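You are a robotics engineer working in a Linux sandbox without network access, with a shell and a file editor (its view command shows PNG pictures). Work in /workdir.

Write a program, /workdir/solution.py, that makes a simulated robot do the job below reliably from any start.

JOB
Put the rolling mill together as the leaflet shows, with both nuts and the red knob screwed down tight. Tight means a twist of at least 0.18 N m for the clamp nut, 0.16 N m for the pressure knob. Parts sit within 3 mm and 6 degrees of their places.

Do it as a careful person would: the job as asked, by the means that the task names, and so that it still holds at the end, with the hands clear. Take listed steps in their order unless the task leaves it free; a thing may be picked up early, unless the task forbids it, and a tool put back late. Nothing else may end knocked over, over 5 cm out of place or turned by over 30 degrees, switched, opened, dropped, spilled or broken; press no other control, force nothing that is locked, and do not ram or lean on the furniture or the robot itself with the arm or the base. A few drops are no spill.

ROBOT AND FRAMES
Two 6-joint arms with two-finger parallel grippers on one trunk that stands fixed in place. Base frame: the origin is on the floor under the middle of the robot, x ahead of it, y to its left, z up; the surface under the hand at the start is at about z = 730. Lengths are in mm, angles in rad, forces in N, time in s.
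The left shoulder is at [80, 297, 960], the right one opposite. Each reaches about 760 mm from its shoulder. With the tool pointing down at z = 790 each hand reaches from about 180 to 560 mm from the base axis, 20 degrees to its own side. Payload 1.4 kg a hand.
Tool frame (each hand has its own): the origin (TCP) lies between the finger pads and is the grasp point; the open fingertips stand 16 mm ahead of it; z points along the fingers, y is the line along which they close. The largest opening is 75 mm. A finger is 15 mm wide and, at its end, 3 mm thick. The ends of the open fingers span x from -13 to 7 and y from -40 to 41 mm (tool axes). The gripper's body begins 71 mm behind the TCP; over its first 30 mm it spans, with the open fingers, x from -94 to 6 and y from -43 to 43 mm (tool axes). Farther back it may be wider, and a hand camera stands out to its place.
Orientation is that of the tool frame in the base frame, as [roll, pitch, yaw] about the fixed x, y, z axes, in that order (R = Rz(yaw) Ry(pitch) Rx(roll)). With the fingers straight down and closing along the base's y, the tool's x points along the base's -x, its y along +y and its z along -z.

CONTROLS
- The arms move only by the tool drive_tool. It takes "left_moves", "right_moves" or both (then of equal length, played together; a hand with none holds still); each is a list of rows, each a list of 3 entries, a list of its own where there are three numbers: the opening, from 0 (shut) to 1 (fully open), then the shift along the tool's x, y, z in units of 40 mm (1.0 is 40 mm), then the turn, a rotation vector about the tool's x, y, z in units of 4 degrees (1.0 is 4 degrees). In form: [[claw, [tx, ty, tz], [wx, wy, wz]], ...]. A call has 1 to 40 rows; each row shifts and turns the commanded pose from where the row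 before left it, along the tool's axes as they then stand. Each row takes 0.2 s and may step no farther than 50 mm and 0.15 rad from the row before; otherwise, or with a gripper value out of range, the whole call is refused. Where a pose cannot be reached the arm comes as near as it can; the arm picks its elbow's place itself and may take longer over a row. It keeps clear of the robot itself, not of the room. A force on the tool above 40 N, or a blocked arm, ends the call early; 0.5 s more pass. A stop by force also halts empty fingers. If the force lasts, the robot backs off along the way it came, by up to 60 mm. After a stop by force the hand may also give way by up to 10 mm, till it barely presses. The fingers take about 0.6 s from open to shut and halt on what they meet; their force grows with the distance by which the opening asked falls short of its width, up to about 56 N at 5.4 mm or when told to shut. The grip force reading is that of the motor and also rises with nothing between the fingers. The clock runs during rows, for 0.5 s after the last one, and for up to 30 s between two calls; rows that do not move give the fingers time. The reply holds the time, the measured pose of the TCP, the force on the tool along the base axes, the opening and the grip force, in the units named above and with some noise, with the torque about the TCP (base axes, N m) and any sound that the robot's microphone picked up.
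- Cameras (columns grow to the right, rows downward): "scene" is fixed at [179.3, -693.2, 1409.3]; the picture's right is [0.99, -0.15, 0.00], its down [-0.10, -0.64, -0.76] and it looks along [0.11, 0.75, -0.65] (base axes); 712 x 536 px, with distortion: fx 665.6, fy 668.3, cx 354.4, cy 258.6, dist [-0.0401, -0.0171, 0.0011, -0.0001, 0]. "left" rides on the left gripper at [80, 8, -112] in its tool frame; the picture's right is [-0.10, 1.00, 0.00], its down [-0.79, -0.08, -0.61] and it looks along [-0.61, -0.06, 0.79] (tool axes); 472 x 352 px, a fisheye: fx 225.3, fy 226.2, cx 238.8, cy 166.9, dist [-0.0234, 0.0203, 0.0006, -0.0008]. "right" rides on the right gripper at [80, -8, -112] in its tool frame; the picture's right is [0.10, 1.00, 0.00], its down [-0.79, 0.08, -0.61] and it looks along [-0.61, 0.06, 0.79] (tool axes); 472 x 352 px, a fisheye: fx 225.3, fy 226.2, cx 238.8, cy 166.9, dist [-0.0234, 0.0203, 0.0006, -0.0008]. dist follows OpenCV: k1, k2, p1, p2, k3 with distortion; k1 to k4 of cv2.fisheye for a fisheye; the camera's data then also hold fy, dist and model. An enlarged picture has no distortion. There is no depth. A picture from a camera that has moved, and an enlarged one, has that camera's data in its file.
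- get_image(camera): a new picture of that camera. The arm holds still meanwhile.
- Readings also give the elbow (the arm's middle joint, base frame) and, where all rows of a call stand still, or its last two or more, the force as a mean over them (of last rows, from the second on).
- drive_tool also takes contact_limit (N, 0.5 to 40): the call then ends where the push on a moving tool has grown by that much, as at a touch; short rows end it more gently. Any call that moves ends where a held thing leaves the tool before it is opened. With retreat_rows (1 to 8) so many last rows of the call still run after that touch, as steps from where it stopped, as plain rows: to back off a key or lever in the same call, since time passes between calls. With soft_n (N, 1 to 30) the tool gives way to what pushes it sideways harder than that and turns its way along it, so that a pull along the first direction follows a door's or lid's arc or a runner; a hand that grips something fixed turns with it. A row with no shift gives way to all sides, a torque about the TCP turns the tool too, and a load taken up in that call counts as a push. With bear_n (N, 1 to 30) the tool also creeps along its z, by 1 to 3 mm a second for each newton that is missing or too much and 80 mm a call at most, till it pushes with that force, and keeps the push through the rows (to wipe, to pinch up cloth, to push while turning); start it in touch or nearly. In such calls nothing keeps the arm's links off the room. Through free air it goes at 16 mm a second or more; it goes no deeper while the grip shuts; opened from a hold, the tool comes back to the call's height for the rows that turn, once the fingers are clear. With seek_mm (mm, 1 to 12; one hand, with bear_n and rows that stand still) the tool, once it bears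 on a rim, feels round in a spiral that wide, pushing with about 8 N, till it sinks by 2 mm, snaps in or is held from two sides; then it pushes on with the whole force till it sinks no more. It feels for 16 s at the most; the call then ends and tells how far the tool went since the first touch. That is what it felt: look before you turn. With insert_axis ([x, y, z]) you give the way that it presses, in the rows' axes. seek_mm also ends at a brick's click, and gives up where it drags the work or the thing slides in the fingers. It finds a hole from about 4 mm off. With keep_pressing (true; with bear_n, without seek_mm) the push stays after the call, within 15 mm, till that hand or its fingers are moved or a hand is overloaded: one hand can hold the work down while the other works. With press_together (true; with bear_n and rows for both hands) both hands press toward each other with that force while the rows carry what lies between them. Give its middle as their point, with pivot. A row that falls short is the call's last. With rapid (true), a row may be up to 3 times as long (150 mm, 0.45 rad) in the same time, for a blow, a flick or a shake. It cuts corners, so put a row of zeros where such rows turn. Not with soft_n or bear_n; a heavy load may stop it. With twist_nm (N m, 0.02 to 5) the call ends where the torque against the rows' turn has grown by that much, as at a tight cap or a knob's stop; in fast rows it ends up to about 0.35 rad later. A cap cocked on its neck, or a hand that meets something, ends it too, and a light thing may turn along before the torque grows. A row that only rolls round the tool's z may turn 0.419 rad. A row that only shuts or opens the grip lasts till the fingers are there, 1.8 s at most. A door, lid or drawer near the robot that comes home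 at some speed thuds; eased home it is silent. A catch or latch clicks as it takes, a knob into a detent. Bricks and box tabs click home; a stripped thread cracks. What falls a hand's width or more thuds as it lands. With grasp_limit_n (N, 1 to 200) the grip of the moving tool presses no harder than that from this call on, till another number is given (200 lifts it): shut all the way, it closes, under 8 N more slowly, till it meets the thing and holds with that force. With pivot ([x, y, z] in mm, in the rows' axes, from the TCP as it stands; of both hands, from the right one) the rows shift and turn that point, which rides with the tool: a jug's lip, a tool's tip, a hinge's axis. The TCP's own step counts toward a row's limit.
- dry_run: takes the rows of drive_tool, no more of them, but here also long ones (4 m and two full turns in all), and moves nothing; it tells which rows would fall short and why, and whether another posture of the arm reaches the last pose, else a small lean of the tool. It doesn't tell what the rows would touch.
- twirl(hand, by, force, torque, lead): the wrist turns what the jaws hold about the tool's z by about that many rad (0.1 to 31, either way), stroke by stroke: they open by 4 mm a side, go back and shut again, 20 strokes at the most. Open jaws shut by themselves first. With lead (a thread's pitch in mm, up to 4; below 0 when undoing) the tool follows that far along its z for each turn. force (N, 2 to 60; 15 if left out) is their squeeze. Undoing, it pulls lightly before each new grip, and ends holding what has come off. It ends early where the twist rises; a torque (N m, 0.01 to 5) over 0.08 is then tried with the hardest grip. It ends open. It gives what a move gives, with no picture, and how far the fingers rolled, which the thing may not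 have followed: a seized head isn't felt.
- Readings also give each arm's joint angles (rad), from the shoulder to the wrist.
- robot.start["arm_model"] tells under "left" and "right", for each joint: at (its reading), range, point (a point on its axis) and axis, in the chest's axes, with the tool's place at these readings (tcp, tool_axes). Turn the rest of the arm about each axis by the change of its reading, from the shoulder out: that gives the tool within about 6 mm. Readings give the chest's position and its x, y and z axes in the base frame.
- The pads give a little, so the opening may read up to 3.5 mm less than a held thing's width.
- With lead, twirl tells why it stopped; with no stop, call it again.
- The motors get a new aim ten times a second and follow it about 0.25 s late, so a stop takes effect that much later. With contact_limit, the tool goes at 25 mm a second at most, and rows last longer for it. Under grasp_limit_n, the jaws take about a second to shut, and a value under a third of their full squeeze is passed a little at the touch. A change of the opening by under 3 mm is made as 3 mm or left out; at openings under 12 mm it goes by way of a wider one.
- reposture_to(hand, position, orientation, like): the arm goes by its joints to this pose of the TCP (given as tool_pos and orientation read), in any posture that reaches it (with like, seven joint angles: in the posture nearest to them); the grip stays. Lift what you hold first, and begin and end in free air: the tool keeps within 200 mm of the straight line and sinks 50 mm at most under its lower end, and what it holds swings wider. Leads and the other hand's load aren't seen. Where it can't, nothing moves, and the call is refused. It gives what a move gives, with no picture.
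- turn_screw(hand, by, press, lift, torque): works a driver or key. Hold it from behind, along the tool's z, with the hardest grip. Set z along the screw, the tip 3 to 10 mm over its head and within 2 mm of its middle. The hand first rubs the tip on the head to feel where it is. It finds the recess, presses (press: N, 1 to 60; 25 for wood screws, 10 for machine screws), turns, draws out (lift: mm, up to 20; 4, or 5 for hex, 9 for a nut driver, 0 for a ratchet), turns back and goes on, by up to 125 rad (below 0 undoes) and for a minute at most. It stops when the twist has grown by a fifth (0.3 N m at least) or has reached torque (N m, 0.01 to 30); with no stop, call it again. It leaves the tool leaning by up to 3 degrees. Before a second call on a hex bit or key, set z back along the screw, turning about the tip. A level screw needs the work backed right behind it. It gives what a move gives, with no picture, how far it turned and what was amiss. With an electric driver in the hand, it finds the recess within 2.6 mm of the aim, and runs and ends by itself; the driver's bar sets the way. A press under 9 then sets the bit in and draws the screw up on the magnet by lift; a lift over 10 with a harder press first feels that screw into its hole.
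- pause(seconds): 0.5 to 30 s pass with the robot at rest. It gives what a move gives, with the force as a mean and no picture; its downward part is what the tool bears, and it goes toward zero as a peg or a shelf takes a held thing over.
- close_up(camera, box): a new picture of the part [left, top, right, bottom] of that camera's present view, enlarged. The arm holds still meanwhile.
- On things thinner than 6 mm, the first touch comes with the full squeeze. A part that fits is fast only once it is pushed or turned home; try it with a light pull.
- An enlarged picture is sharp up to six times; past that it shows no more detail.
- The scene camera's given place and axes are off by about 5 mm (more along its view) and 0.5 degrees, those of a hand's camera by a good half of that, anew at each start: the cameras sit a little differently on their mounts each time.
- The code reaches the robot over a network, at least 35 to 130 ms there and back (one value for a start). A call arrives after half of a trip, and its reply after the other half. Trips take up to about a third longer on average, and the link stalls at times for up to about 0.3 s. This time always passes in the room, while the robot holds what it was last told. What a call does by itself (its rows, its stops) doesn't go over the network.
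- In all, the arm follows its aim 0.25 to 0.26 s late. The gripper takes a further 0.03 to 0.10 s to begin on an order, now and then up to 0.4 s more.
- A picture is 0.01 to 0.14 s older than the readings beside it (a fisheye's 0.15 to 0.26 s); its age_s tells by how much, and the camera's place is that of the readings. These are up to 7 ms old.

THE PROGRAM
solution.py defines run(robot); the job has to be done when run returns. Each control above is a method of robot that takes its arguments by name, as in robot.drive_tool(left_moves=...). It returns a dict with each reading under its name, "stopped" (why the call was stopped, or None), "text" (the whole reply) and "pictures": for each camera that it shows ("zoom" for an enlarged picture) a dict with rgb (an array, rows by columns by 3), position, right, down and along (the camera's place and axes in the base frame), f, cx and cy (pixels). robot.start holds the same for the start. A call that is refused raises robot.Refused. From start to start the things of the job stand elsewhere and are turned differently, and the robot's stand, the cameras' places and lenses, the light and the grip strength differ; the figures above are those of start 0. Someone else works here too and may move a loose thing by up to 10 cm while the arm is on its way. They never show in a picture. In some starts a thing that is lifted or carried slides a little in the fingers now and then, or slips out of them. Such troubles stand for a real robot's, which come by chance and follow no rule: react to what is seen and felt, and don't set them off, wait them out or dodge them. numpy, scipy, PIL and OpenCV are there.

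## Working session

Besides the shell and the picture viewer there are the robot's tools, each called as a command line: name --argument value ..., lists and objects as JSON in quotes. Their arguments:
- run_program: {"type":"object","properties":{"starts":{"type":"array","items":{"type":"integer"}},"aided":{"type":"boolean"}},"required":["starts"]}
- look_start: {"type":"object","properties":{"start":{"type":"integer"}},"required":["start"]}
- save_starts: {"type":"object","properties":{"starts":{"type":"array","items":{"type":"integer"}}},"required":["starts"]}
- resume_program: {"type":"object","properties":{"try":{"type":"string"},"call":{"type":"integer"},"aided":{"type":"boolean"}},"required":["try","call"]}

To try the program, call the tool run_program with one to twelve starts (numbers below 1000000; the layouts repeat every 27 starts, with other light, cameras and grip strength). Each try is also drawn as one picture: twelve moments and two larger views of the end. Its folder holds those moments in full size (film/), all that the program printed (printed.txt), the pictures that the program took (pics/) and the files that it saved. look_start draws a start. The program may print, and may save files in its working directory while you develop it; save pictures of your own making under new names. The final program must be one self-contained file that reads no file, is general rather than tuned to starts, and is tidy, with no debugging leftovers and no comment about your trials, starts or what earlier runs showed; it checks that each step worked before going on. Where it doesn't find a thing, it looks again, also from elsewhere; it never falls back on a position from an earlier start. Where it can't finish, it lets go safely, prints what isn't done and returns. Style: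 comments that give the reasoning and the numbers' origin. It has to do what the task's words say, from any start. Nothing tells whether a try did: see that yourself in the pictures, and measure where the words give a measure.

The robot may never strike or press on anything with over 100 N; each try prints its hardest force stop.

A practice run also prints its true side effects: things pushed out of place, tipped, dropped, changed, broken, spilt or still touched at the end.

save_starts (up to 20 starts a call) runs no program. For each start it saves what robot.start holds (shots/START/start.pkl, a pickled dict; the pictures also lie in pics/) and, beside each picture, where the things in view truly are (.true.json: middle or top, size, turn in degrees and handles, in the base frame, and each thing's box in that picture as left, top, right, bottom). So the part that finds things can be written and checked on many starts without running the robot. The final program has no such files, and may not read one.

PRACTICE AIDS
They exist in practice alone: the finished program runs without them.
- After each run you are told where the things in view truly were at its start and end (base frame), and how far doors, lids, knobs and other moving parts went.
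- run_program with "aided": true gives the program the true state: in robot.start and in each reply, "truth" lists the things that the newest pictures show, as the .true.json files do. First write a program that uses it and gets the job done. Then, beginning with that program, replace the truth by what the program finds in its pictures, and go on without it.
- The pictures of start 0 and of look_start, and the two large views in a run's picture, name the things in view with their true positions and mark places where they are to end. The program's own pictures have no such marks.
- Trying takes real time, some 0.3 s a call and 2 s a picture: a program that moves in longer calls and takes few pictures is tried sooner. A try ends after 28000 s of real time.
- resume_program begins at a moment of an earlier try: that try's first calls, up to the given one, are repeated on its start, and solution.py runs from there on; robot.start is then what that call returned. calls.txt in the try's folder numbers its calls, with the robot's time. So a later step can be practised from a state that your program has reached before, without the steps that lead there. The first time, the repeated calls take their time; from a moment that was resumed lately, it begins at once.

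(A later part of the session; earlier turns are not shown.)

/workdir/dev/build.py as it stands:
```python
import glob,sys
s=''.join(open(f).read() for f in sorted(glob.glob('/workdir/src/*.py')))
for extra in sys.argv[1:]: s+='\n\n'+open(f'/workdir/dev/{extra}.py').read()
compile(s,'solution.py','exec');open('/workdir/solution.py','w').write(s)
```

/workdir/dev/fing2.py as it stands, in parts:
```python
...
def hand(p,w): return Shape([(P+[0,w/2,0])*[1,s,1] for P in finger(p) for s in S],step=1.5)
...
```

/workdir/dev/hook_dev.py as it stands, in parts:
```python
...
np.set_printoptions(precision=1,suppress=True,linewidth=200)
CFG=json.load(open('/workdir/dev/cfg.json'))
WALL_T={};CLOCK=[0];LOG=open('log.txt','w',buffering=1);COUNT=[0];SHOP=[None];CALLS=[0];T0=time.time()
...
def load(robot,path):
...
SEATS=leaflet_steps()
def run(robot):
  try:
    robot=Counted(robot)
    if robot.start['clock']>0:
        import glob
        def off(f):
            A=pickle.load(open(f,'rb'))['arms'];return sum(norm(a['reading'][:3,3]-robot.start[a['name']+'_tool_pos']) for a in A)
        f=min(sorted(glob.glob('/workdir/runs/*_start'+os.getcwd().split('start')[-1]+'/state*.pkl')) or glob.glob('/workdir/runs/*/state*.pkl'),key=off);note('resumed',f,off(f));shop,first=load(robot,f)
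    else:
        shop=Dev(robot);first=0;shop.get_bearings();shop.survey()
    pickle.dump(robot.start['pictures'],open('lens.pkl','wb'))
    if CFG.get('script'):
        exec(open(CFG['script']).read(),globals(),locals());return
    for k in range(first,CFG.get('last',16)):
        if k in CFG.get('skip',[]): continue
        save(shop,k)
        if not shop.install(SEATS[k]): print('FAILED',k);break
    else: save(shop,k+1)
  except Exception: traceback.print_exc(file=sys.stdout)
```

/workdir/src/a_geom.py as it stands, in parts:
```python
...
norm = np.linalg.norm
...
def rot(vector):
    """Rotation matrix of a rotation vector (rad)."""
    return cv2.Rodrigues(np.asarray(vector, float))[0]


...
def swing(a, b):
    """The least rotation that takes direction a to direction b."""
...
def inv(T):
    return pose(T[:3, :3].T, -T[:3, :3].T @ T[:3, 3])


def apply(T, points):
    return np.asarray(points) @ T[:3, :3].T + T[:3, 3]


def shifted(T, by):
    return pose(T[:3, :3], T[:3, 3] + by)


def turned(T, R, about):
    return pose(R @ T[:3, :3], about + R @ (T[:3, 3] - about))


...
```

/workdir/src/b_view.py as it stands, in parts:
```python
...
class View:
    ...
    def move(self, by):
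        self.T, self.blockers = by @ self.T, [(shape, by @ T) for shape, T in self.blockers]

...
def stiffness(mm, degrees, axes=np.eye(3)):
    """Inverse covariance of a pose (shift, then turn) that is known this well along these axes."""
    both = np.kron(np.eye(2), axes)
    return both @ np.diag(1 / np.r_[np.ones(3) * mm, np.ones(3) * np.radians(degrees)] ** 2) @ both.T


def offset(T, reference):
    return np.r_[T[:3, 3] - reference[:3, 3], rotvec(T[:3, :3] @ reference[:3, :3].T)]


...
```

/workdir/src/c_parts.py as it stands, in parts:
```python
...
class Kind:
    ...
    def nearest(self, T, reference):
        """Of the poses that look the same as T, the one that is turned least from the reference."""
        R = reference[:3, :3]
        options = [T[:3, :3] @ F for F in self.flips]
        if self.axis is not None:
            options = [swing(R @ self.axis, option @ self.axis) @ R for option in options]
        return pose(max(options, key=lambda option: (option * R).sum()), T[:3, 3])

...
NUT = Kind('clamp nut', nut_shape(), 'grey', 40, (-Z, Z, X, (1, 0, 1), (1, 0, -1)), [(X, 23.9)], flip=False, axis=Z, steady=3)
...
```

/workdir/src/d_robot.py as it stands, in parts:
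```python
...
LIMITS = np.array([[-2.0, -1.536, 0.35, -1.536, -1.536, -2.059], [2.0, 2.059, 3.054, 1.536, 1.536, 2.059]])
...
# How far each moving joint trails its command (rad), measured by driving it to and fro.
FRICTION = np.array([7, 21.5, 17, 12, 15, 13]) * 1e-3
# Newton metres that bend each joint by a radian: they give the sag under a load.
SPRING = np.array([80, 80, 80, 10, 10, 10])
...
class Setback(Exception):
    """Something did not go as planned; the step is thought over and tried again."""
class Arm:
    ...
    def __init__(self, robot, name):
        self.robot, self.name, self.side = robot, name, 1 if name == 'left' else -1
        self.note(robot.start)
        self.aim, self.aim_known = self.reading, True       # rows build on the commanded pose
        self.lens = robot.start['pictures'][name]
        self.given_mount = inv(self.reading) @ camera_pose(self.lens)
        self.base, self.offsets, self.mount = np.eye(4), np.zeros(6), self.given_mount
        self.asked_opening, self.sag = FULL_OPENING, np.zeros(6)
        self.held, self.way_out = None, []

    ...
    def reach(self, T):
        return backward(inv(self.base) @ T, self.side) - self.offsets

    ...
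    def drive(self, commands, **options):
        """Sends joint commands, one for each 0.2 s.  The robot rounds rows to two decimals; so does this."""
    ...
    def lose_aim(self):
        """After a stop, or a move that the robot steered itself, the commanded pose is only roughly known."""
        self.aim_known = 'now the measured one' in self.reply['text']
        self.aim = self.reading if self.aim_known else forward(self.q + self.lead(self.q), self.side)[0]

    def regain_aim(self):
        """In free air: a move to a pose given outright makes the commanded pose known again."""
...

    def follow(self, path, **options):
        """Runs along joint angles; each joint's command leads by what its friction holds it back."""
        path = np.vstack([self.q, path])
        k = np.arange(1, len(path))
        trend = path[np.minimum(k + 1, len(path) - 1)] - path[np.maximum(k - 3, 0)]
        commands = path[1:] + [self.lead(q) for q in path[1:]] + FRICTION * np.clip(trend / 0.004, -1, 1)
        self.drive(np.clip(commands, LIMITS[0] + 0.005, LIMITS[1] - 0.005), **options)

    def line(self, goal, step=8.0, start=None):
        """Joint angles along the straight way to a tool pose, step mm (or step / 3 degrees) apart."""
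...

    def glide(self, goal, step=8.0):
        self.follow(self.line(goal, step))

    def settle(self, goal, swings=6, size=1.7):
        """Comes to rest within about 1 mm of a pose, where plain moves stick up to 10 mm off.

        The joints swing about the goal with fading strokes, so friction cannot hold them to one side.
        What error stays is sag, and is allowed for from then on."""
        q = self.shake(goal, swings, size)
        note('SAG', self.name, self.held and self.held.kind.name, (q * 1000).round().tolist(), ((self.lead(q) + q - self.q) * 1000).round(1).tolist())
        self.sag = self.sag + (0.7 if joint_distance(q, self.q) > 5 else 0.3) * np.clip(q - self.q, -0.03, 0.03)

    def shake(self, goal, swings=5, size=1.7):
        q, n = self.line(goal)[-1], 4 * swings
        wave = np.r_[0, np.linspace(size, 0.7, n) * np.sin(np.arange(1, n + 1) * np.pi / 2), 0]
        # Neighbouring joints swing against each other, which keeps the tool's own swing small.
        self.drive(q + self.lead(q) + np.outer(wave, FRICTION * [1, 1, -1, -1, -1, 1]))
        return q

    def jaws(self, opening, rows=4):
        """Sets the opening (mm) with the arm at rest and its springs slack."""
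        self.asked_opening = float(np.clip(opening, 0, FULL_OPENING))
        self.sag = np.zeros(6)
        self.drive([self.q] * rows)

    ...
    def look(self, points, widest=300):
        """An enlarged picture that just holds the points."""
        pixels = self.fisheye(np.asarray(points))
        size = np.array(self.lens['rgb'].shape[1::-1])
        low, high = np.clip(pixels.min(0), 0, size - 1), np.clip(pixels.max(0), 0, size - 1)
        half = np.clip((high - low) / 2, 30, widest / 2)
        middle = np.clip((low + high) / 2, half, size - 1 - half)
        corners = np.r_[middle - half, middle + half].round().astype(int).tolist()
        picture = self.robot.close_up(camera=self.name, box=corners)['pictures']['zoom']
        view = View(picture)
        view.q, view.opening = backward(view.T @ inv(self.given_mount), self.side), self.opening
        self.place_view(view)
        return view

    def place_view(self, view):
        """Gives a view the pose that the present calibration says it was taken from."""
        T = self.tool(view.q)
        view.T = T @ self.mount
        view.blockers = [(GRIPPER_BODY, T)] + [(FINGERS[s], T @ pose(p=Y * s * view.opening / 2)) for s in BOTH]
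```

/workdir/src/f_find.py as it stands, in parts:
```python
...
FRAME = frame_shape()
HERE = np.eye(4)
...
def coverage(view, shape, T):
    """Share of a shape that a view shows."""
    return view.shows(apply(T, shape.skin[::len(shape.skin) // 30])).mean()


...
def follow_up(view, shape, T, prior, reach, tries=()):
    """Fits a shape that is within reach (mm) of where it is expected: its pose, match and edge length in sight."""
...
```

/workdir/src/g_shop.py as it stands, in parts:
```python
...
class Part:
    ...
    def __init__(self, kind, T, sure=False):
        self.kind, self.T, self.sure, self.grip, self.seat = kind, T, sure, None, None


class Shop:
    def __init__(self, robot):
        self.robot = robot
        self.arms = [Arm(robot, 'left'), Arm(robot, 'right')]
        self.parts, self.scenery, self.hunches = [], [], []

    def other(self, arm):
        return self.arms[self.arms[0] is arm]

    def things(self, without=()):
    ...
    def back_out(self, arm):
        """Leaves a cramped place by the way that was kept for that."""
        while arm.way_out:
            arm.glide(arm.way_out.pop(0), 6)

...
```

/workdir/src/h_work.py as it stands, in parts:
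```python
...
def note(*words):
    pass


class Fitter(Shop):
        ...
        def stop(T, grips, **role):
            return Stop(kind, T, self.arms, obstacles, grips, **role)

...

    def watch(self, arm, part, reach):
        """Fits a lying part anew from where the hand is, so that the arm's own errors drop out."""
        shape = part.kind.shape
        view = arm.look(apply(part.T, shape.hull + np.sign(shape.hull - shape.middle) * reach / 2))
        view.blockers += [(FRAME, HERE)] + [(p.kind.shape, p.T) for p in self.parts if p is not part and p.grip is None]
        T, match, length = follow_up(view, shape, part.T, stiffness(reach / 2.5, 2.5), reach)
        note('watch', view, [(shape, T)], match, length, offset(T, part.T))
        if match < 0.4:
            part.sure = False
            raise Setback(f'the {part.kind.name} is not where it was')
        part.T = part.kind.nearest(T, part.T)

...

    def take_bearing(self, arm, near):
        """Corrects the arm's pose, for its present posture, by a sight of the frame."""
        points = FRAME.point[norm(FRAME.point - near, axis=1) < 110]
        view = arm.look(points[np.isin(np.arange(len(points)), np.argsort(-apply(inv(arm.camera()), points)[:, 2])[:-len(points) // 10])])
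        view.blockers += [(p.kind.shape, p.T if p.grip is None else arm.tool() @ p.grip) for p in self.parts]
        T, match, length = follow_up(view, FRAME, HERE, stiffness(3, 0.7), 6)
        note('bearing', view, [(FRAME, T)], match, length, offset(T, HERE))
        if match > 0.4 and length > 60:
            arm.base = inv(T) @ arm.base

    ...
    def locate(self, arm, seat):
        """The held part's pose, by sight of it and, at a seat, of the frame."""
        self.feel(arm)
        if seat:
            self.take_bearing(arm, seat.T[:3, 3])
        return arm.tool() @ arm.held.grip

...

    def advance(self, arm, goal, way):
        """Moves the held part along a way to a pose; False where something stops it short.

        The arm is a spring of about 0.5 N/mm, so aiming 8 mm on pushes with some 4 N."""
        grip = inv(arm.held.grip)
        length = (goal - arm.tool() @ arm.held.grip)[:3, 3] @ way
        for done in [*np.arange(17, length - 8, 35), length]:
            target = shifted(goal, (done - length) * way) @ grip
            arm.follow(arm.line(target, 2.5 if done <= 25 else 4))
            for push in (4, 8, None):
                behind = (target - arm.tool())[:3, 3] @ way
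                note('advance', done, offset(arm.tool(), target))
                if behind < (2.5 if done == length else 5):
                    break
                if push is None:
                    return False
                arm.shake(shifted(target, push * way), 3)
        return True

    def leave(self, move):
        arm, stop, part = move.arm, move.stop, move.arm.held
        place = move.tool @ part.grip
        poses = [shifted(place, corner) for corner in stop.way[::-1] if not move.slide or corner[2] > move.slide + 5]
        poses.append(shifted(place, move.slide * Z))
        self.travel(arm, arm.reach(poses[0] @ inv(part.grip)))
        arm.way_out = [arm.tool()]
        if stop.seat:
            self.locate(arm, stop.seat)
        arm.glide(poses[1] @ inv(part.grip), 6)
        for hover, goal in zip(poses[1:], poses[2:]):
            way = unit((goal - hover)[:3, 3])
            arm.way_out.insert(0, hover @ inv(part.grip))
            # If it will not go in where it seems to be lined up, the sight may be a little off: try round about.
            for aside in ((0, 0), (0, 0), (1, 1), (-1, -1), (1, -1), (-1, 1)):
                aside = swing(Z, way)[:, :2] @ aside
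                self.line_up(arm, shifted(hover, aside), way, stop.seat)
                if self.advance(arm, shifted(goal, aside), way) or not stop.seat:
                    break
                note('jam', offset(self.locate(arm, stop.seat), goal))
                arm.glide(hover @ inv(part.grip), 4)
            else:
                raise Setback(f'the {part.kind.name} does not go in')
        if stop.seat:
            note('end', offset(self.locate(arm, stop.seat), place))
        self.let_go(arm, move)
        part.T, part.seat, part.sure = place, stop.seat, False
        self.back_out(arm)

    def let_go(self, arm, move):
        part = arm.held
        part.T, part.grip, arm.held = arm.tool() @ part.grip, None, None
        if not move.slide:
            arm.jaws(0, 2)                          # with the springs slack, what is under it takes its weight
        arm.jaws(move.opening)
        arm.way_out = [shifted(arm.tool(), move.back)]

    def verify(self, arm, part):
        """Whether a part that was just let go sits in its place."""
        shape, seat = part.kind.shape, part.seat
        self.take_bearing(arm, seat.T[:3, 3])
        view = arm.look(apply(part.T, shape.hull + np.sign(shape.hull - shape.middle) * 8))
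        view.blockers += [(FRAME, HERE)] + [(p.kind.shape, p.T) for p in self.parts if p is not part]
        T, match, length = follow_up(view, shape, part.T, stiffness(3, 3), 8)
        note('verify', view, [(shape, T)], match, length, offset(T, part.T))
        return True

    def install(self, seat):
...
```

```bash
cd /workdir && python - <<'E'
def sub(p,*pairs):
    s=open(p).read()
    for a,b in pairs:
        assert a in s,(p,a); s=s.replace(a,b)
    open(p,'w').write(s)
sub('src/d_robot.py',
("FRICTION = np.array([7, 21.5, 17, 12, 15, 13]) * 1e-3\n","FRICTION = np.array([7.5, 21.5, 16.5, 11.5, 11, 12]) * 1e-3\n# The middle of that band lies this far from the command when the hand is empty.\nEMPTY_SAG = np.array([0, -1.5, -3.5, 0, 0, 0]) * 1e-3\n"),
("FULL_OPENING, np.zeros(6)","FULL_OPENING, EMPTY_SAG"),
("        self.sag = np.zeros(6)\n        self.drive([self.q] * rows)","        self.sag = EMPTY_SAG\n        self.drive([self.q + self.sag] * rows)"),
('''    def follow(self, path, **options):
        """Runs along joint angles; each joint's command leads by what its friction holds it back."""
''','''    def follow(self, path, rest=3):
        """Runs along joint angles; each joint's command leads by what its friction holds it back.

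        The wrist takes about a second to catch up, so some rows of rest follow before anything is looked at."""
'''),
("        self.drive(np.clip(commands, LIMITS[0] + 0.005, LIMITS[1] - 0.005), **options)","        self.drive(np.clip([*commands, *[commands[-1]] * rest], LIMITS[0] + 0.005, LIMITS[1] - 0.005))"),
("def glide(self, goal, step=8.0):\n        self.follow(self.line(goal, step))","def glide(self, goal, step=8.0, rest=3):\n        self.follow(self.line(goal, step), rest)"),
("swings=6, size=1.7","swings=6, size=1.8"),("swings=5, size=1.7","swings=5, size=1.8"),
("        self.place_view(view)\n        return view","        self.q = view.q\n        self.place_view(view)\n        return view"),
)
sub('src/g_shop.py',
("        self.kind, self.T, self.sure, self.grip, self.seat = kind, T, sure, None, None\n",'''        self.kind, self.T, self.sure, self.grip, self.seat = kind, T, sure, None, None
        self.spin = np.eye(4)

    def refit(self, view, T, prior, reach, tries=()):
        """Its pose near T by a view, with match and edge length.  A round part's spin only matters for
        finding its teeth or lobes again, so it is kept apart from the pose that the hand goes by."""
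        found, match, length = follow_up(view, self.kind.shape, T @ self.spin, prior, reach, [U @ self.spin for U in tries])
        note('fit', view, [(self.kind.shape, found)], match, length, offset(self.kind.nearest(found, T), T))
        T = self.kind.nearest(found, T)
        self.spin = inv(T) @ found
        return T, match, length
'''),
("            arm.glide(arm.way_out.pop(0), 6)","            arm.glide(arm.way_out.pop(0), 7, 0 if arm.way_out else 3)"),
)
p='src/h_work.py';s=open(p).read()
a=s.index("    def watch(self");b=s.index("    def take_bearing(self")
s=s[:a]+'''    def look_at(self, arm, part, T, margin):
        """A picture of a part at a pose, with all that may hide some of it."""
        shape = part.kind.shape
        view = arm.look(apply(T, shape.hull + np.sign(shape.hull - shape.middle) * margin))
        view.blockers += [(FRAME, HERE)] + [(p.kind.shape, p.T) for p in self.parts if p is not part and p.grip is None]
        return view

    def watch(self, arm, part, reach):
        """Fits a lying part anew from where the hand is, so that the arm's own errors drop out."""
        T, match, length = part.refit(self.look_at(arm, part, part.T, reach / 2), part.T, stiffness(reach / 2.5, 2.5), reach)
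        if length < 25:
            return                                  # hidden from here: the last sight of it has to do
        if match < 0.4:
            part.sure = False
            raise Setback(f'the {part.kind.name} is not where it was')
        part.T = T

    def feel(self, arm):
        """Fits the held part in the hand.  The pads fix it along their closing line; it may have slid between them."""
        part = arm.held
        if arm.opening < part.width - 7:
            raise Setback(f'the {part.kind.name} is not in the hand')
        view, tool = self.look_at(arm, part, arm.tool() @ part.grip, 4), arm.tool()
        T = tool @ part.grip
        swivelled = [turned(T, rot(tool[:3, 1] * angle), tool[:3, 3]) for angle in (-0.3, -0.12, 0.12, 0.3)]
        T, match, length = part.refit(view, T, stiffness([4, 1.5, 4], [3, 8, 3], tool[:3, :3]), 7, swivelled)
        if length > 40 and coverage(view, part.kind.shape, T) > 0.25:
            if match < 0.35:
                raise Setback(f'the {part.kind.name} cannot be made out in the hand')
            part.grip = inv(tool) @ T

'''+s[b:]
a=s.index("    def advance(self");b=s.index("    def leave(self")
s=s[:a]+'''    def advance(self, arm, goal, way):
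        """Moves the held part along a way to a pose; False where something stops it short.

        The arm is a spring of 0.2 to 0.5 N/mm, so aiming 8 mm on pushes with 4 N at the most."""
        end = goal @ inv(arm.held.grip)
        length = (end - arm.tool())[:3, 3] @ way
        for done in [*np.arange(17, length - 8, 35), length]:
            target = shifted(end, (done - length) * way)
            arm.follow(arm.line(target, 2.5 if done <= 25 else 4))
            for push in (4, 8, None):
                behind = (target - arm.tool())[:3, 3] @ way
                note('advance', done, offset(arm.tool(), target))
                if behind < (2.5 if done == length else 4.5):
                    break
                if push is None:
                    return False
                if behind > 6 and done <= 25:
                    self.feel_round(arm, shifted(target, (4 - behind) * way), way, 2 + push / 2)
                    arm.glide(target, 2.5)
                else:
                    arm.shake(shifted(target, push * way), 3)
        return True

    @staticmethod
    def feel_round(arm, centre, way, radius):
        """Rubs the part lightly over what it has met, in a widening spiral, so that it can drop in."""
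        t = np.sqrt(np.linspace(0, 1, 36))
        spiral = t[:, None] * np.c_[radius * np.cos(5 * np.pi * t), radius * np.sin(5 * np.pi * t), 2 * t]
        arm.follow(arm.reach(np.array([shifted(centre, by) for by in spiral @ swing(Z, way).T])), 0)

'''+s[b:]
s=s.replace("        self.let_go(arm, move)\n        part.T, part.seat","        if stop.seat and stop.seat.twist:\n            self.screw(move)\n        else:\n            self.let_go(arm, move)\n        part.T, part.seat")
a=s.index("        view = arm.look(apply(part.T, shape.hull + np.sign(shape.hull - shape.middle) * 8))");b=s.index("        return True\n\n    def install")
s=s[:a]+'''        T, match, length = part.refit(self.look_at(arm, part, part.T, 8), part.T, stiffness(3, 3), 8)
        note('verify', match, length, offset(T, seat.T))
'''+s[b:]
s=s.replace("        shape, seat = part.kind.shape, part.seat\n","        seat = part.seat\n")
open(p,'w').write(s)
sub('dev/hook_dev.py',("CFG=json.load(open('/workdir/dev/cfg.json'))","CFG=json.load(open('/workdir/dev/cfg.json'));CFG.update(CFG.get(os.getcwd().split('start')[-1],{}))"),
("""        exec(open(CFG['script']).read(),globals(),locals());return""","""        exec(open(CFG['script']).read(),globals())"""),
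("        if not shop.install(SEATS[k]): print('FAILED',k);break","        if not shop.install(SEATS[k]):\n            print('FAILED',k)\n            if any(a.held for a in shop.arms) or k<7: break"))
E
cat > dev/x_twirl.py <<'E'
_g=grips_of
def grips_of(kind):
    G=_g(kind)
    if kind is NUT:
        ok=(G[0][:,2,2]<-0.99)&(norm(G[0][:,:2,3],axis=1)<0.5)&(G[0][:,2,3]>9)
        return [c[ok] for c in G]
    return G
def truth_of(shop,name):
    r=shop.robot.get_image(camera='scene');a=shop.arms[0]
    return [(t['centre'],t['yaw'],t['tilt']) for t in r['truth'] if t['name']==name] if isinstance(r['truth'],list) else r['truth']
def screw(self,move):
    arm=move.arm;part=arm.held;seat=move.stop.seat
    for push in (3,6):
        arm.shake(shifted(seat.T,-push*Z)@inv(part.grip),3);note('pushed',offset(self.locate(arm,seat),seat.T))
    arm.jaws(0,2)
    T=arm.tool()@part.grip;part.grip=None;arm.held=None;part.T=T
    for i in range(CFG.get('n',12)):
        r=self.robot.twirl(hand=arm.name,by=CFG.get('by',6.3),lead=CFG.get('lead',1.0),**CFG.get('opts',{}));arm.note(r);arm.lose_aim();print(r['text'][r['text'].index('chest axes'):],file=LOG)
        self.robot.pause(seconds=0.5)
        self.take_bearing(arm,seat.T[:3,3]);view=self.look_at(arm,part,part.T,8)
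        part.T,m,l=part.refit(view,part.T,stiffness([1,1,5],3),6);note('NUT',part.T[:3,3],arm.tool()[:3,3],arm.q,[t for t in self.robot.last.get('truth',[]) if 'nut' in t['name']])
        if r['stopped'] or part.T[2,3]<140.3 and i>CFG.get('min',3): break
    arm.regain_aim();arm.asked_opening=move.opening;arm.way_out=[shifted(arm.tool(),40*Z)]
Fitter.screw=screw
E
cat > dev/cfg.json <<'E'
{"last":14,"skip":[0,1,2,3,4,5,6,7,8,10],"script":"/workdir/dev/x_twirl.py","text":0,
 "21":{"lead":1.0,"n":18},"1":{"lead":2.0,"opts":{"torque":0.3},"n":18},"2":{"lead":1.0,"by":15,"opts":{"torque":0.3},"n":8},"20":{"lead":1.0,"by":3,"n":16}}
E
python dev/build.py hook_dev
```

```text
(no output)
```

run_program --starts '[21,1,2,20]' --aided true

```text
start 21: the program ran to its end; ended at 479 s after 211 calls; force stops 0; side effects: none; picture: runs/020_start21/film.png
truly, at the start (base frame, mm): short bearing block middle [435.0, 378.0, 748.0], turned 98.0 degrees; short bearing block middle [392.0, -77.0, 748.0], turned -2.0 degrees; tall bearing block middle [526.0, 121.0, 756.0], turned -121.0 degrees; tall bearing block middle [466.0, 293.0, 756.0], turned -9.0 degrees; plain roller middle [552.0, 465.0, 747.0], turned -11.0 degrees; dimpled roller middle [316.0, 216.0, 756.0], turned 22.0 degrees; pressure yoke middle [289.0, -163.0, 752.0], turned -90.0 degrees; bridge plate middle [366.0, -163.0, 752.0], turned -90.0 degrees; steel gear middle [230.0, -124.0, 747.0], turned 1.0 degrees; steel gear middle [577.0, -51.0, 747.0], turned -63.0 degrees; gear guard middle [444.0, -38.0, 789.0], turned -84.0 degrees; hand wheel middle [269.0, 385.0, 749.0], turned 6.0 degrees; feed rest middle [255.0, 103.0, 770.0], turned -88.0 degrees; clamp nut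 middle [615.0, -277.0, 737.0], turned 50.0 degrees; clamp nut middle [287.0, -295.0, 737.0], turned 68.0 degrees; pressure knob middle [496.0, -142.0, 752.0], turned 46.0 degrees
truly, at the end (base frame, mm): short bearing block middle [435.0, 378.0, 748.0], turned 98.0 degrees; short bearing block middle [392.0, -77.0, 748.0], turned -2.0 degrees; tall bearing block middle [526.0, 121.0, 756.0], turned -121.0 degrees; tall bearing block middle [466.0, 293.0, 756.0], turned -9.0 degrees; plain roller middle [552.0, 465.0, 747.0], turned -11.0 degrees; dimpled roller middle [316.0, 216.0, 756.0], turned 22.0 degrees; pressure yoke middle [289.0, -163.0, 752.0], turned -90.0 degrees; bridge plate middle [400.0, 84.0, 866.0], turned -90.0 degrees; steel gear middle [230.0, -124.0, 747.0], turned 1.0 degrees; steel gear middle [577.0, -51.0, 747.0], turned -63.0 degrees; gear guard middle [401.0, 13.0, 801.0], turned -90.0 degrees; hand wheel middle [269.0, 385.0, 749.0], turned -8.0 degrees; feed rest middle [352.0, 84.0, 782.0], turned -90.0 degrees; clamp nut middle [615.0, -277.0, 737.0], turned 50.0 degrees; clamp nut middle [287.0, -295.0, 737.0], turned 68.0 degrees; pressure knob middle [496.0, -141.0, 752.0], turned 46.0 degrees
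Traceback (most recent call last):
  File "solution.py", line 2123, in run
    if not shop.install(SEATS[k]):
           ~~~~~~~~~~~~^^^^^^^^^^
  File "solution.py", line 2014, in install
    part = next((arm.held for arm in self.arms if arm.held), None) or self.find(seat)
                                                                      ~~~~~~~~~^^^^^^
  File "solution.py", line 1749, in find
    self.check_on(min(known, key=lambda part: (self.route(part, seat, direct=True)[0], norm(part.T[:3, 3]))))
                  ~~~^^^^^^^^^^^^^^^^^^^^^^^^^^^^^^^^^^^^^^^^^^^^^^^^^^^^^^^^^^^^^^^^^^^^^^^^^^^^^^^^^^^^^^^
  File "solution.py", line 1749, in <lambda>
    self.check_on(min(known, key=lambda part: (self.route(part, seat, direct=True)[0], norm(part.T[:3, 3]))))
                                               ~~~~~~~~~~^^^^^^^^^^^^^^^^^^^^^^^^^
  File "solution.py", line 1795, in route
    cost, legs = best_route([first, *last], own[2], 1)
                 ~~~~~~~~~~^^^^^^^^^^^^^^^^^^^^^^^^^^^
  File "solution.py", line 1428, in best_route
    ahead = np.where(goals, 0, tables[-1][1].min((1, 2))) + tolls
                               ~~~~~~~~~~~~~~~~~^^^^^^^^
ValueError: zero-size array to reduction operation minimum which has no identity

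start 1: the program ran to its end; ended at 489 s after 215 calls; force stops 0; side effects: none; picture: runs/020_start1/film.png
truly, at the start (base frame, mm): short bearing block middle [382.0, 393.0, 748.0], turned -81.0 degrees; short bearing block middle [433.0, -41.0, 748.0], turned 95.0 degrees; tall bearing block middle [227.0, 33.0, 756.0], turned 89.0 degrees; tall bearing block middle [444.0, 196.0, 756.0], turned 58.0 degrees; plain roller middle [201.0, 277.0, 756.0], turned 73.0 degrees; dimpled roller middle [311.0, 296.0, 756.0], turned -90.0 degrees; pressure yoke middle [532.0, -322.0, 743.0], turned 31.0 degrees; bridge plate middle [316.0, -163.0, 752.0], turned -90.0 degrees; steel gear middle [590.0, -138.0, 747.0], turned -64.0 degrees; steel gear middle [297.0, -53.0, 756.0], turned 52.0 degrees; gear guard middle [401.0, -218.0, 789.0], turned -90.0 degrees; hand wheel middle [518.0, -6.0, 745.0], turned -180.0 degrees; feed rest middle [232.0, 113.0, 770.0], turned 65.0 degrees; clamp nut middle [434.0, 138.0, 746.0], turned 42.0 degrees; clamp nut middle [530.0, 241.0, 737.0], turned 178.0 degrees; pressure knob middle [432.0, -103.0, 752.0], turned 75.0 degrees
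truly, at the end (base frame, mm): short bearing block middle [382.0, 393.0, 748.0], turned -81.0 degrees; short bearing block middle [433.0, -41.0, 748.0], turned 95.0 degrees; tall bearing block middle [227.0, 33.0, 756.0], turned 89.0 degrees; tall bearing block middle [444.0, 196.0, 756.0], turned 58.0 degrees; plain roller middle [201.0, 277.0, 756.0], turned 73.0 degrees; dimpled roller middle [311.0, 296.0, 756.0], turned -90.0 degrees; pressure yoke middle [532.0, -322.0, 743.0], turned 31.0 degrees; bridge plate middle [351.0, 85.0, 866.0], turned -90.0 degrees; steel gear middle [590.0, -138.0, 747.0], turned -64.0 degrees; steel gear middle [297.0, -53.0, 756.0], turned 52.0 degrees; gear guard middle [351.0, 13.0, 801.0], turned -89.0 degrees; hand wheel middle [518.0, -6.0, 745.0], turned -180.0 degrees; feed rest middle [302.0, 84.0, 782.0], turned 91.0 degrees; clamp nut middle [434.0, 138.0, 746.0], turned 42.0 degrees; clamp nut middle [530.0, 241.0, 737.0], turned 178.0 degrees; pressure knob middle [432.0, -103.0, 752.0], turned 75.0 degrees
Traceback (most recent call last):
  File "solution.py", line 2123, in run
    if not shop.install(SEATS[k]):
           ~~~~~~~~~~~~^^^^^^^^^^
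  File "solution.py", line 2014, in install
    part = next((arm.held for arm in self.arms if arm.held), None) or self.find(seat)
                                                                      ~~~~~~~~~^^^^^^
  File "solution.py", line 1749, in find
    self.check_on(min(known, key=lambda part: (self.route(part, seat, direct=True)[0], norm(part.T[:3, 3]))))
                  ~~~^^^^^^^^^^^^^^^^^^^^^^^^^^^^^^^^^^^^^^^^^^^^^^^^^^^^^^^^^^^^^^^^^^^^^^^^^^^^^^^^^^^^^^^
  File "solution.py", line 1749, in <lambda>
    self.check_on(min(known, key=lambda part: (self.route(part, seat, direct=True)[0], norm(part.T[:3, 3]))))
                                               ~~~~~~~~~~^^^^^^^^^^^^^^^^^^^^^^^^^
  File "solution.py", line 1795, in route
    cost, legs = best_route([first, *last], own[2], 1)
                 ~~~~~~~~~~^^^^^^^^^^^^^^^^^^^^^^^^^^^
  File "solution.py", line 1428, in best_route
    ahead = np.where(goals, 0, tables[-1][1].min((1, 2))) + tolls
                               ~~~~~~~~~~~~~~~~~^^^^^^^^
ValueError: zero-size array to reduction operation minimum which has no identity

start 2: the program ran to its end; ended at 464 s after 202 calls; force stops 0; side effects: none; picture: runs/020_start2/film.png
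truly, at the start (base frame, mm): short bearing block middle [386.0, 402.0, 739.0], turned 90.0 degrees; short bearing block middle [488.0, 10.0, 748.0], turned 95.0 degrees; tall bearing block middle [594.0, 312.0, 747.0], turned 155.0 degrees; tall bearing block middle [231.0, 324.0, 747.0], turned 172.0 degrees; plain roller middle [293.0, 257.0, 756.0], turned -90.0 degrees; dimpled roller middle [361.0, 246.0, 756.0], turned -90.0 degrees; pressure yoke middle [261.0, -66.0, 752.0], turned -110.0 degrees; bridge plate middle [366.0, -213.0, 752.0], turned -90.0 degrees; steel gear middle [450.0, -265.0, 756.0], turned 111.0 degrees; steel gear middle [508.0, -132.0, 756.0], turned -169.0 degrees; gear guard middle [509.0, -56.0, 789.0], turned -66.0 degrees; hand wheel middle [607.0, 160.0, 740.0], turned -118.0 degrees; feed rest middle [459.0, 448.0, 761.0], turned 129.0 degrees; clamp nut middle [516.0, 77.0, 746.0], turned -113.0 degrees; clamp nut middle [602.0, -97.0, 737.0], turned 91.0 degrees; pressure knob middle [553.0, -403.0, 743.0], turned -18.0 degrees
truly, at the end (base frame, mm): short bearing block middle [386.0, 402.0, 739.0], turned 90.0 degrees; short bearing block middle [488.0, 10.0, 748.0], turned 95.0 degrees; tall bearing block middle [594.0, 312.0, 747.0], turned 155.0 degrees; tall bearing block middle [231.0, 324.0, 747.0], turned 172.0 degrees; plain roller middle [293.0, 257.0, 756.0], turned -90.0 degrees; dimpled roller middle [361.0, 246.0, 756.0], turned -90.0 degrees; pressure yoke middle [261.0, -66.0, 752.0], turned -110.0 degrees; bridge plate middle [401.0, 34.0, 866.0], turned -89.0 degrees; steel gear middle [450.0, -265.0, 756.0], turned 111.0 degrees; steel gear middle [508.0, -132.0, 756.0], turned -169.0 degrees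; gear guard middle [400.0, -38.0, 801.0], turned -90.0 degrees; hand wheel middle [607.0, 160.0, 740.0], turned -118.0 degrees; feed rest middle [352.0, 34.0, 782.0], turned 90.0 degrees; clamp nut middle [516.0, 77.0, 746.0], turned -113.0 degrees; clamp nut middle [602.0, -97.0, 737.0], turned 91.0 degrees; pressure knob middle [553.0, -403.0, 743.0], turned -18.0 degrees
Traceback (most recent call last):
  File "solution.py", line 2123, in run
    if not shop.install(SEATS[k]):
           ~~~~~~~~~~~~^^^^^^^^^^
  File "solution.py", line 2014, in install
    part = next((arm.held for arm in self.arms if arm.held), None) or self.find(seat)
                                                                      ~~~~~~~~~^^^^^^
  File "solution.py", line 1749, in find
    self.check_on(min(known, key=lambda part: (self.route(part, seat, direct=True)[0], norm(part.T[:3, 3]))))
                  ~~~^^^^^^^^^^^^^^^^^^^^^^^^^^^^^^^^^^^^^^^^^^^^^^^^^^^^^^^^^^^^^^^^^^^^^^^^^^^^^^^^^^^^^^^
  File "solution.py", line 1749, in <lambda>
    self.check_on(min(known, key=lambda part: (self.route(part, seat, direct=True)[0], norm(part.T[:3, 3]))))
                                               ~~~~~~~~~~^^^^^^^^^^^^^^^^^^^^^^^^^
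  File "solution.py", line 1795, in route
    cost, legs = best_route([first, *last], own[2], 1)
                 ~~~~~~~~~~^^^^^^^^^^^^^^^^^^^^^^^^^^^
  File "solution.py", line 1428, in best_route
    ahead = np.where(goals, 0, tables[-1][1].min((1, 2))) + tolls
                               ~~~~~~~~~~~~~~~~~^^^^^^^^
ValueError: zero-size array to reduction operation minimum which has no identity

start 20: the program ran to its end; ended at 523 s after 227 calls; force stops 0; side effects: none; picture: runs/020_start20/film.png
truly, at the start (base frame, mm): short bearing block middle [429.0, 394.0, 748.0], turned -156.0 degrees; short bearing block middle [589.0, 293.0, 739.0], turned 33.0 degrees; tall bearing block middle [227.0, 96.0, 747.0], turned 87.0 degrees; tall bearing block middle [554.0, 158.0, 756.0], turned -87.0 degrees; plain roller middle [260.0, 394.0, 756.0], turned -112.0 degrees; dimpled roller middle [330.0, 211.0, 756.0], turned 17.0 degrees; pressure yoke middle [276.0, -51.0, 748.0], turned 180.0 degrees; bridge plate middle [366.0, -163.0, 752.0], turned -90.0 degrees; steel gear middle [528.0, 103.0, 756.0], turned -80.0 degrees; steel gear middle [598.0, -170.0, 747.0], turned 16.0 degrees; gear guard middle [502.0, -10.0, 789.0], turned -10.0 degrees; hand wheel middle [407.0, 276.0, 749.0], turned -25.0 degrees; feed rest middle [522.0, 384.0, 770.0], turned -36.0 degrees; clamp nut middle [600.0, -53.0, 737.0], turned -50.0 degrees; clamp nut middle [552.0, 63.0, 746.0], turned -112.0 degrees; pressure knob middle [580.0, -322.0, 743.0], turned 32.0 degrees
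truly, at the end (base frame, mm): short bearing block middle [429.0, 394.0, 748.0], turned -156.0 degrees; short bearing block middle [589.0, 293.0, 739.0], turned 33.0 degrees; tall bearing block middle [227.0, 96.0, 747.0], turned 87.0 degrees; tall bearing block middle [554.0, 158.0, 756.0], turned -87.0 degrees; plain roller middle [260.0, 394.0, 756.0], turned -112.0 degrees; dimpled roller middle [330.0, 211.0, 756.0], turned 17.0 degrees; pressure yoke middle [276.0, -51.0, 748.0], turned 180.0 degrees; bridge plate middle [401.0, 84.0, 866.0], turned -90.0 degrees; steel gear middle [528.0, 103.0, 756.0], turned -80.0 degrees; steel gear middle [598.0, -170.0, 747.0], turned 16.0 degrees; gear guard middle [401.0, 12.0, 801.0], turned -90.0 degrees; hand wheel middle [407.0, 276.0, 749.0], turned -28.0 degrees; feed rest middle [352.0, 84.0, 782.0], turned -90.0 degrees; clamp nut middle [600.0, -53.0, 737.0], turned -50.0 degrees; clamp nut middle [552.0, 63.0, 746.0], turned -112.0 degrees; pressure knob middle [580.0, -322.0, 743.0], turned 32.0 degrees
the left arm cannot follow a straight line there
Traceback (most recent call last):
  File "solution.py", line 2123, in run
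    if not shop.install(SEATS[k]):
           ~~~~~~~~~~~~^^^^^^^^^^
  File "solution.py", line 2014, in install
    part = next((arm.held for arm in self.arms if arm.held), None) or self.find(seat)
                                                                      ~~~~~~~~~^^^^^^
  File "solution.py", line 1749, in find
    self.check_on(min(known, key=lambda part: (self.route(part, seat, direct=True)[0], norm(part.T[:3, 3]))))
                  ~~~^^^^^^^^^^^^^^^^^^^^^^^^^^^^^^^^^^^^^^^^^^^^^^^^^^^^^^^^^^^^^^^^^^^^^^^^^^^^^^^^^^^^^^^
  File "solution.py", line 1749, in <lambda>
    self.check_on(min(known, key=lambda part: (self.route(part, seat, direct=True)[0], norm(part.T[:3, 3]))))
                                               ~~~~~~~~~~^^^^^^^^^^^^^^^^^^^^^^^^^
  File "solution.py", line 1795, in route
    cost, legs = best_route([first, *last], own[2], 1)
                 ~~~~~~~~~~^^^^^^^^^^^^^^^^^^^^^^^^^^^
  File "solution.py", line 1428, in best_route
    ahead = np.where(goals, 0, tables[-1][1].min((1, 2))) + tolls
                               ~~~~~~~~~~~~~~~~~^^^^^^^^
ValueError: zero-size array to reduction operation minimum which has no identity
```

```bash
cd /workdir; wc -l src/*.py dev/*.py; cat dev/cfg.json; cat dev/x_twirl.py; ls runs | tail -20
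```

```text
   222 src/a_geom.py
   216 src/b_view.py
   182 src/c_parts.py
   264 src/d_robot.py
   136 src/e_room.py
   247 src/f_find.py
   179 src/f_plan.py
   273 src/g_shop.py
   327 src/h_work.py
    82 dev/base.py
    16 dev/bench.py
     4 dev/build.py
    14 dev/cal.py
    29 dev/cal2.py
    25 dev/cal3.py
    20 dev/det.py
    22 dev/fing.py
    50 dev/fing2.py
    79 dev/hook_dev.py
    21 dev/hook_exp.py
    12 dev/hook_survey.py
    22 dev/lib.py
    23 dev/matfit.py
    10 dev/meas.py
    19 dev/montage.py
    89 dev/partfit.py
    22 dev/plan.py
    19 dev/rect.py
    20 dev/sag.py
    64 dev/shapefit.py
     9 dev/show.py
    17 dev/showp.py
    14 dev/st.py
     5 dev/t.py
    25 dev/t2.py
    16 dev/tri.py
     5 dev/v.py
    24 dev/x_twirl.py
  2823 total
{"last":14,"skip":[0,1,2,3,4,5,6,7,8,10],"script":"/workdir/dev/x_twirl.py","text":0,
 "21":{"lead":1.0,"n":18},"1":{"lead":2.0,"opts":{"torque":0.3},"n":18},"2":{"lead":1.0,"by":15,"opts":{"torque":0.3},"n":8},"20":{"lead":1.0,"by":3,"n":16}}
_g=grips_of
def grips_of(kind):
    G=_g(kind)
    if kind is NUT:
        ok=(G[0][:,2,2]<-0.99)&(norm(G[0][:,:2,3],axis=1)<0.5)&(G[0][:,2,3]>9)
        return [c[ok] for c in G]
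    return G
def truth_of(shop,name):
    r=shop.robot.get_image(camera='scene');a=shop.arms[0]
    return [(t['centre'],t['yaw'],t['tilt']) for t in r['truth'] if t['name']==name] if isinstance(r['truth'],list) else r['truth']
def screw(self,move):
    arm=move.arm;part=arm.held;seat=move.stop.seat
    for push in (3,6):
        arm.shake(shifted(seat.T,-push*Z)@inv(part.grip),3);note('pushed',offset(self.locate(arm,seat),seat.T))
    arm.jaws(0,2)
    T=arm.tool()@part.grip;part.grip=None;arm.held=None;part.T=T
    for i in range(CFG.get('n',12)):
        r=self.robot.twirl(hand=arm.name,by=CFG.get('by',6.3),lead=CFG.get('lead',1.0),**CFG.get('opts',{}));arm.note(r);arm.lose_aim();print(r['text'][r['text'].index('chest axes'):],file=LOG)
        self.robot.pause(seconds=0.5)
        self.take_bearing(arm,seat.T[:3,3]);view=self.look_at(arm,part,part.T,8)
        part.T,m,l=part.refit(view,part.T,stiffness([1,1,5],3),6);note('NUT',part.T[:3,3],arm.tool()[:3,3],arm.q,[t for t in self.robot.last.get('truth',[]) if 'nut' in t['name']])
        if r['stopped'] or part.T[2,3]<140.3 and i>CFG.get('min',3): break
    arm.regain_aim();arm.asked_opening=move.opening;arm.way_out=[shifted(arm.tool(),40*Z)]
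Fitter.screw=screw
015_start14
015_start16
015_start17
015_start18
015_start21
015_start3
015_start8
015_start9
016_start17
016_start21
017_start1
017_start17
017_start2
017_start21
018_start21
019_start21
020_start1
020_start2
020_start20
020_start21
```

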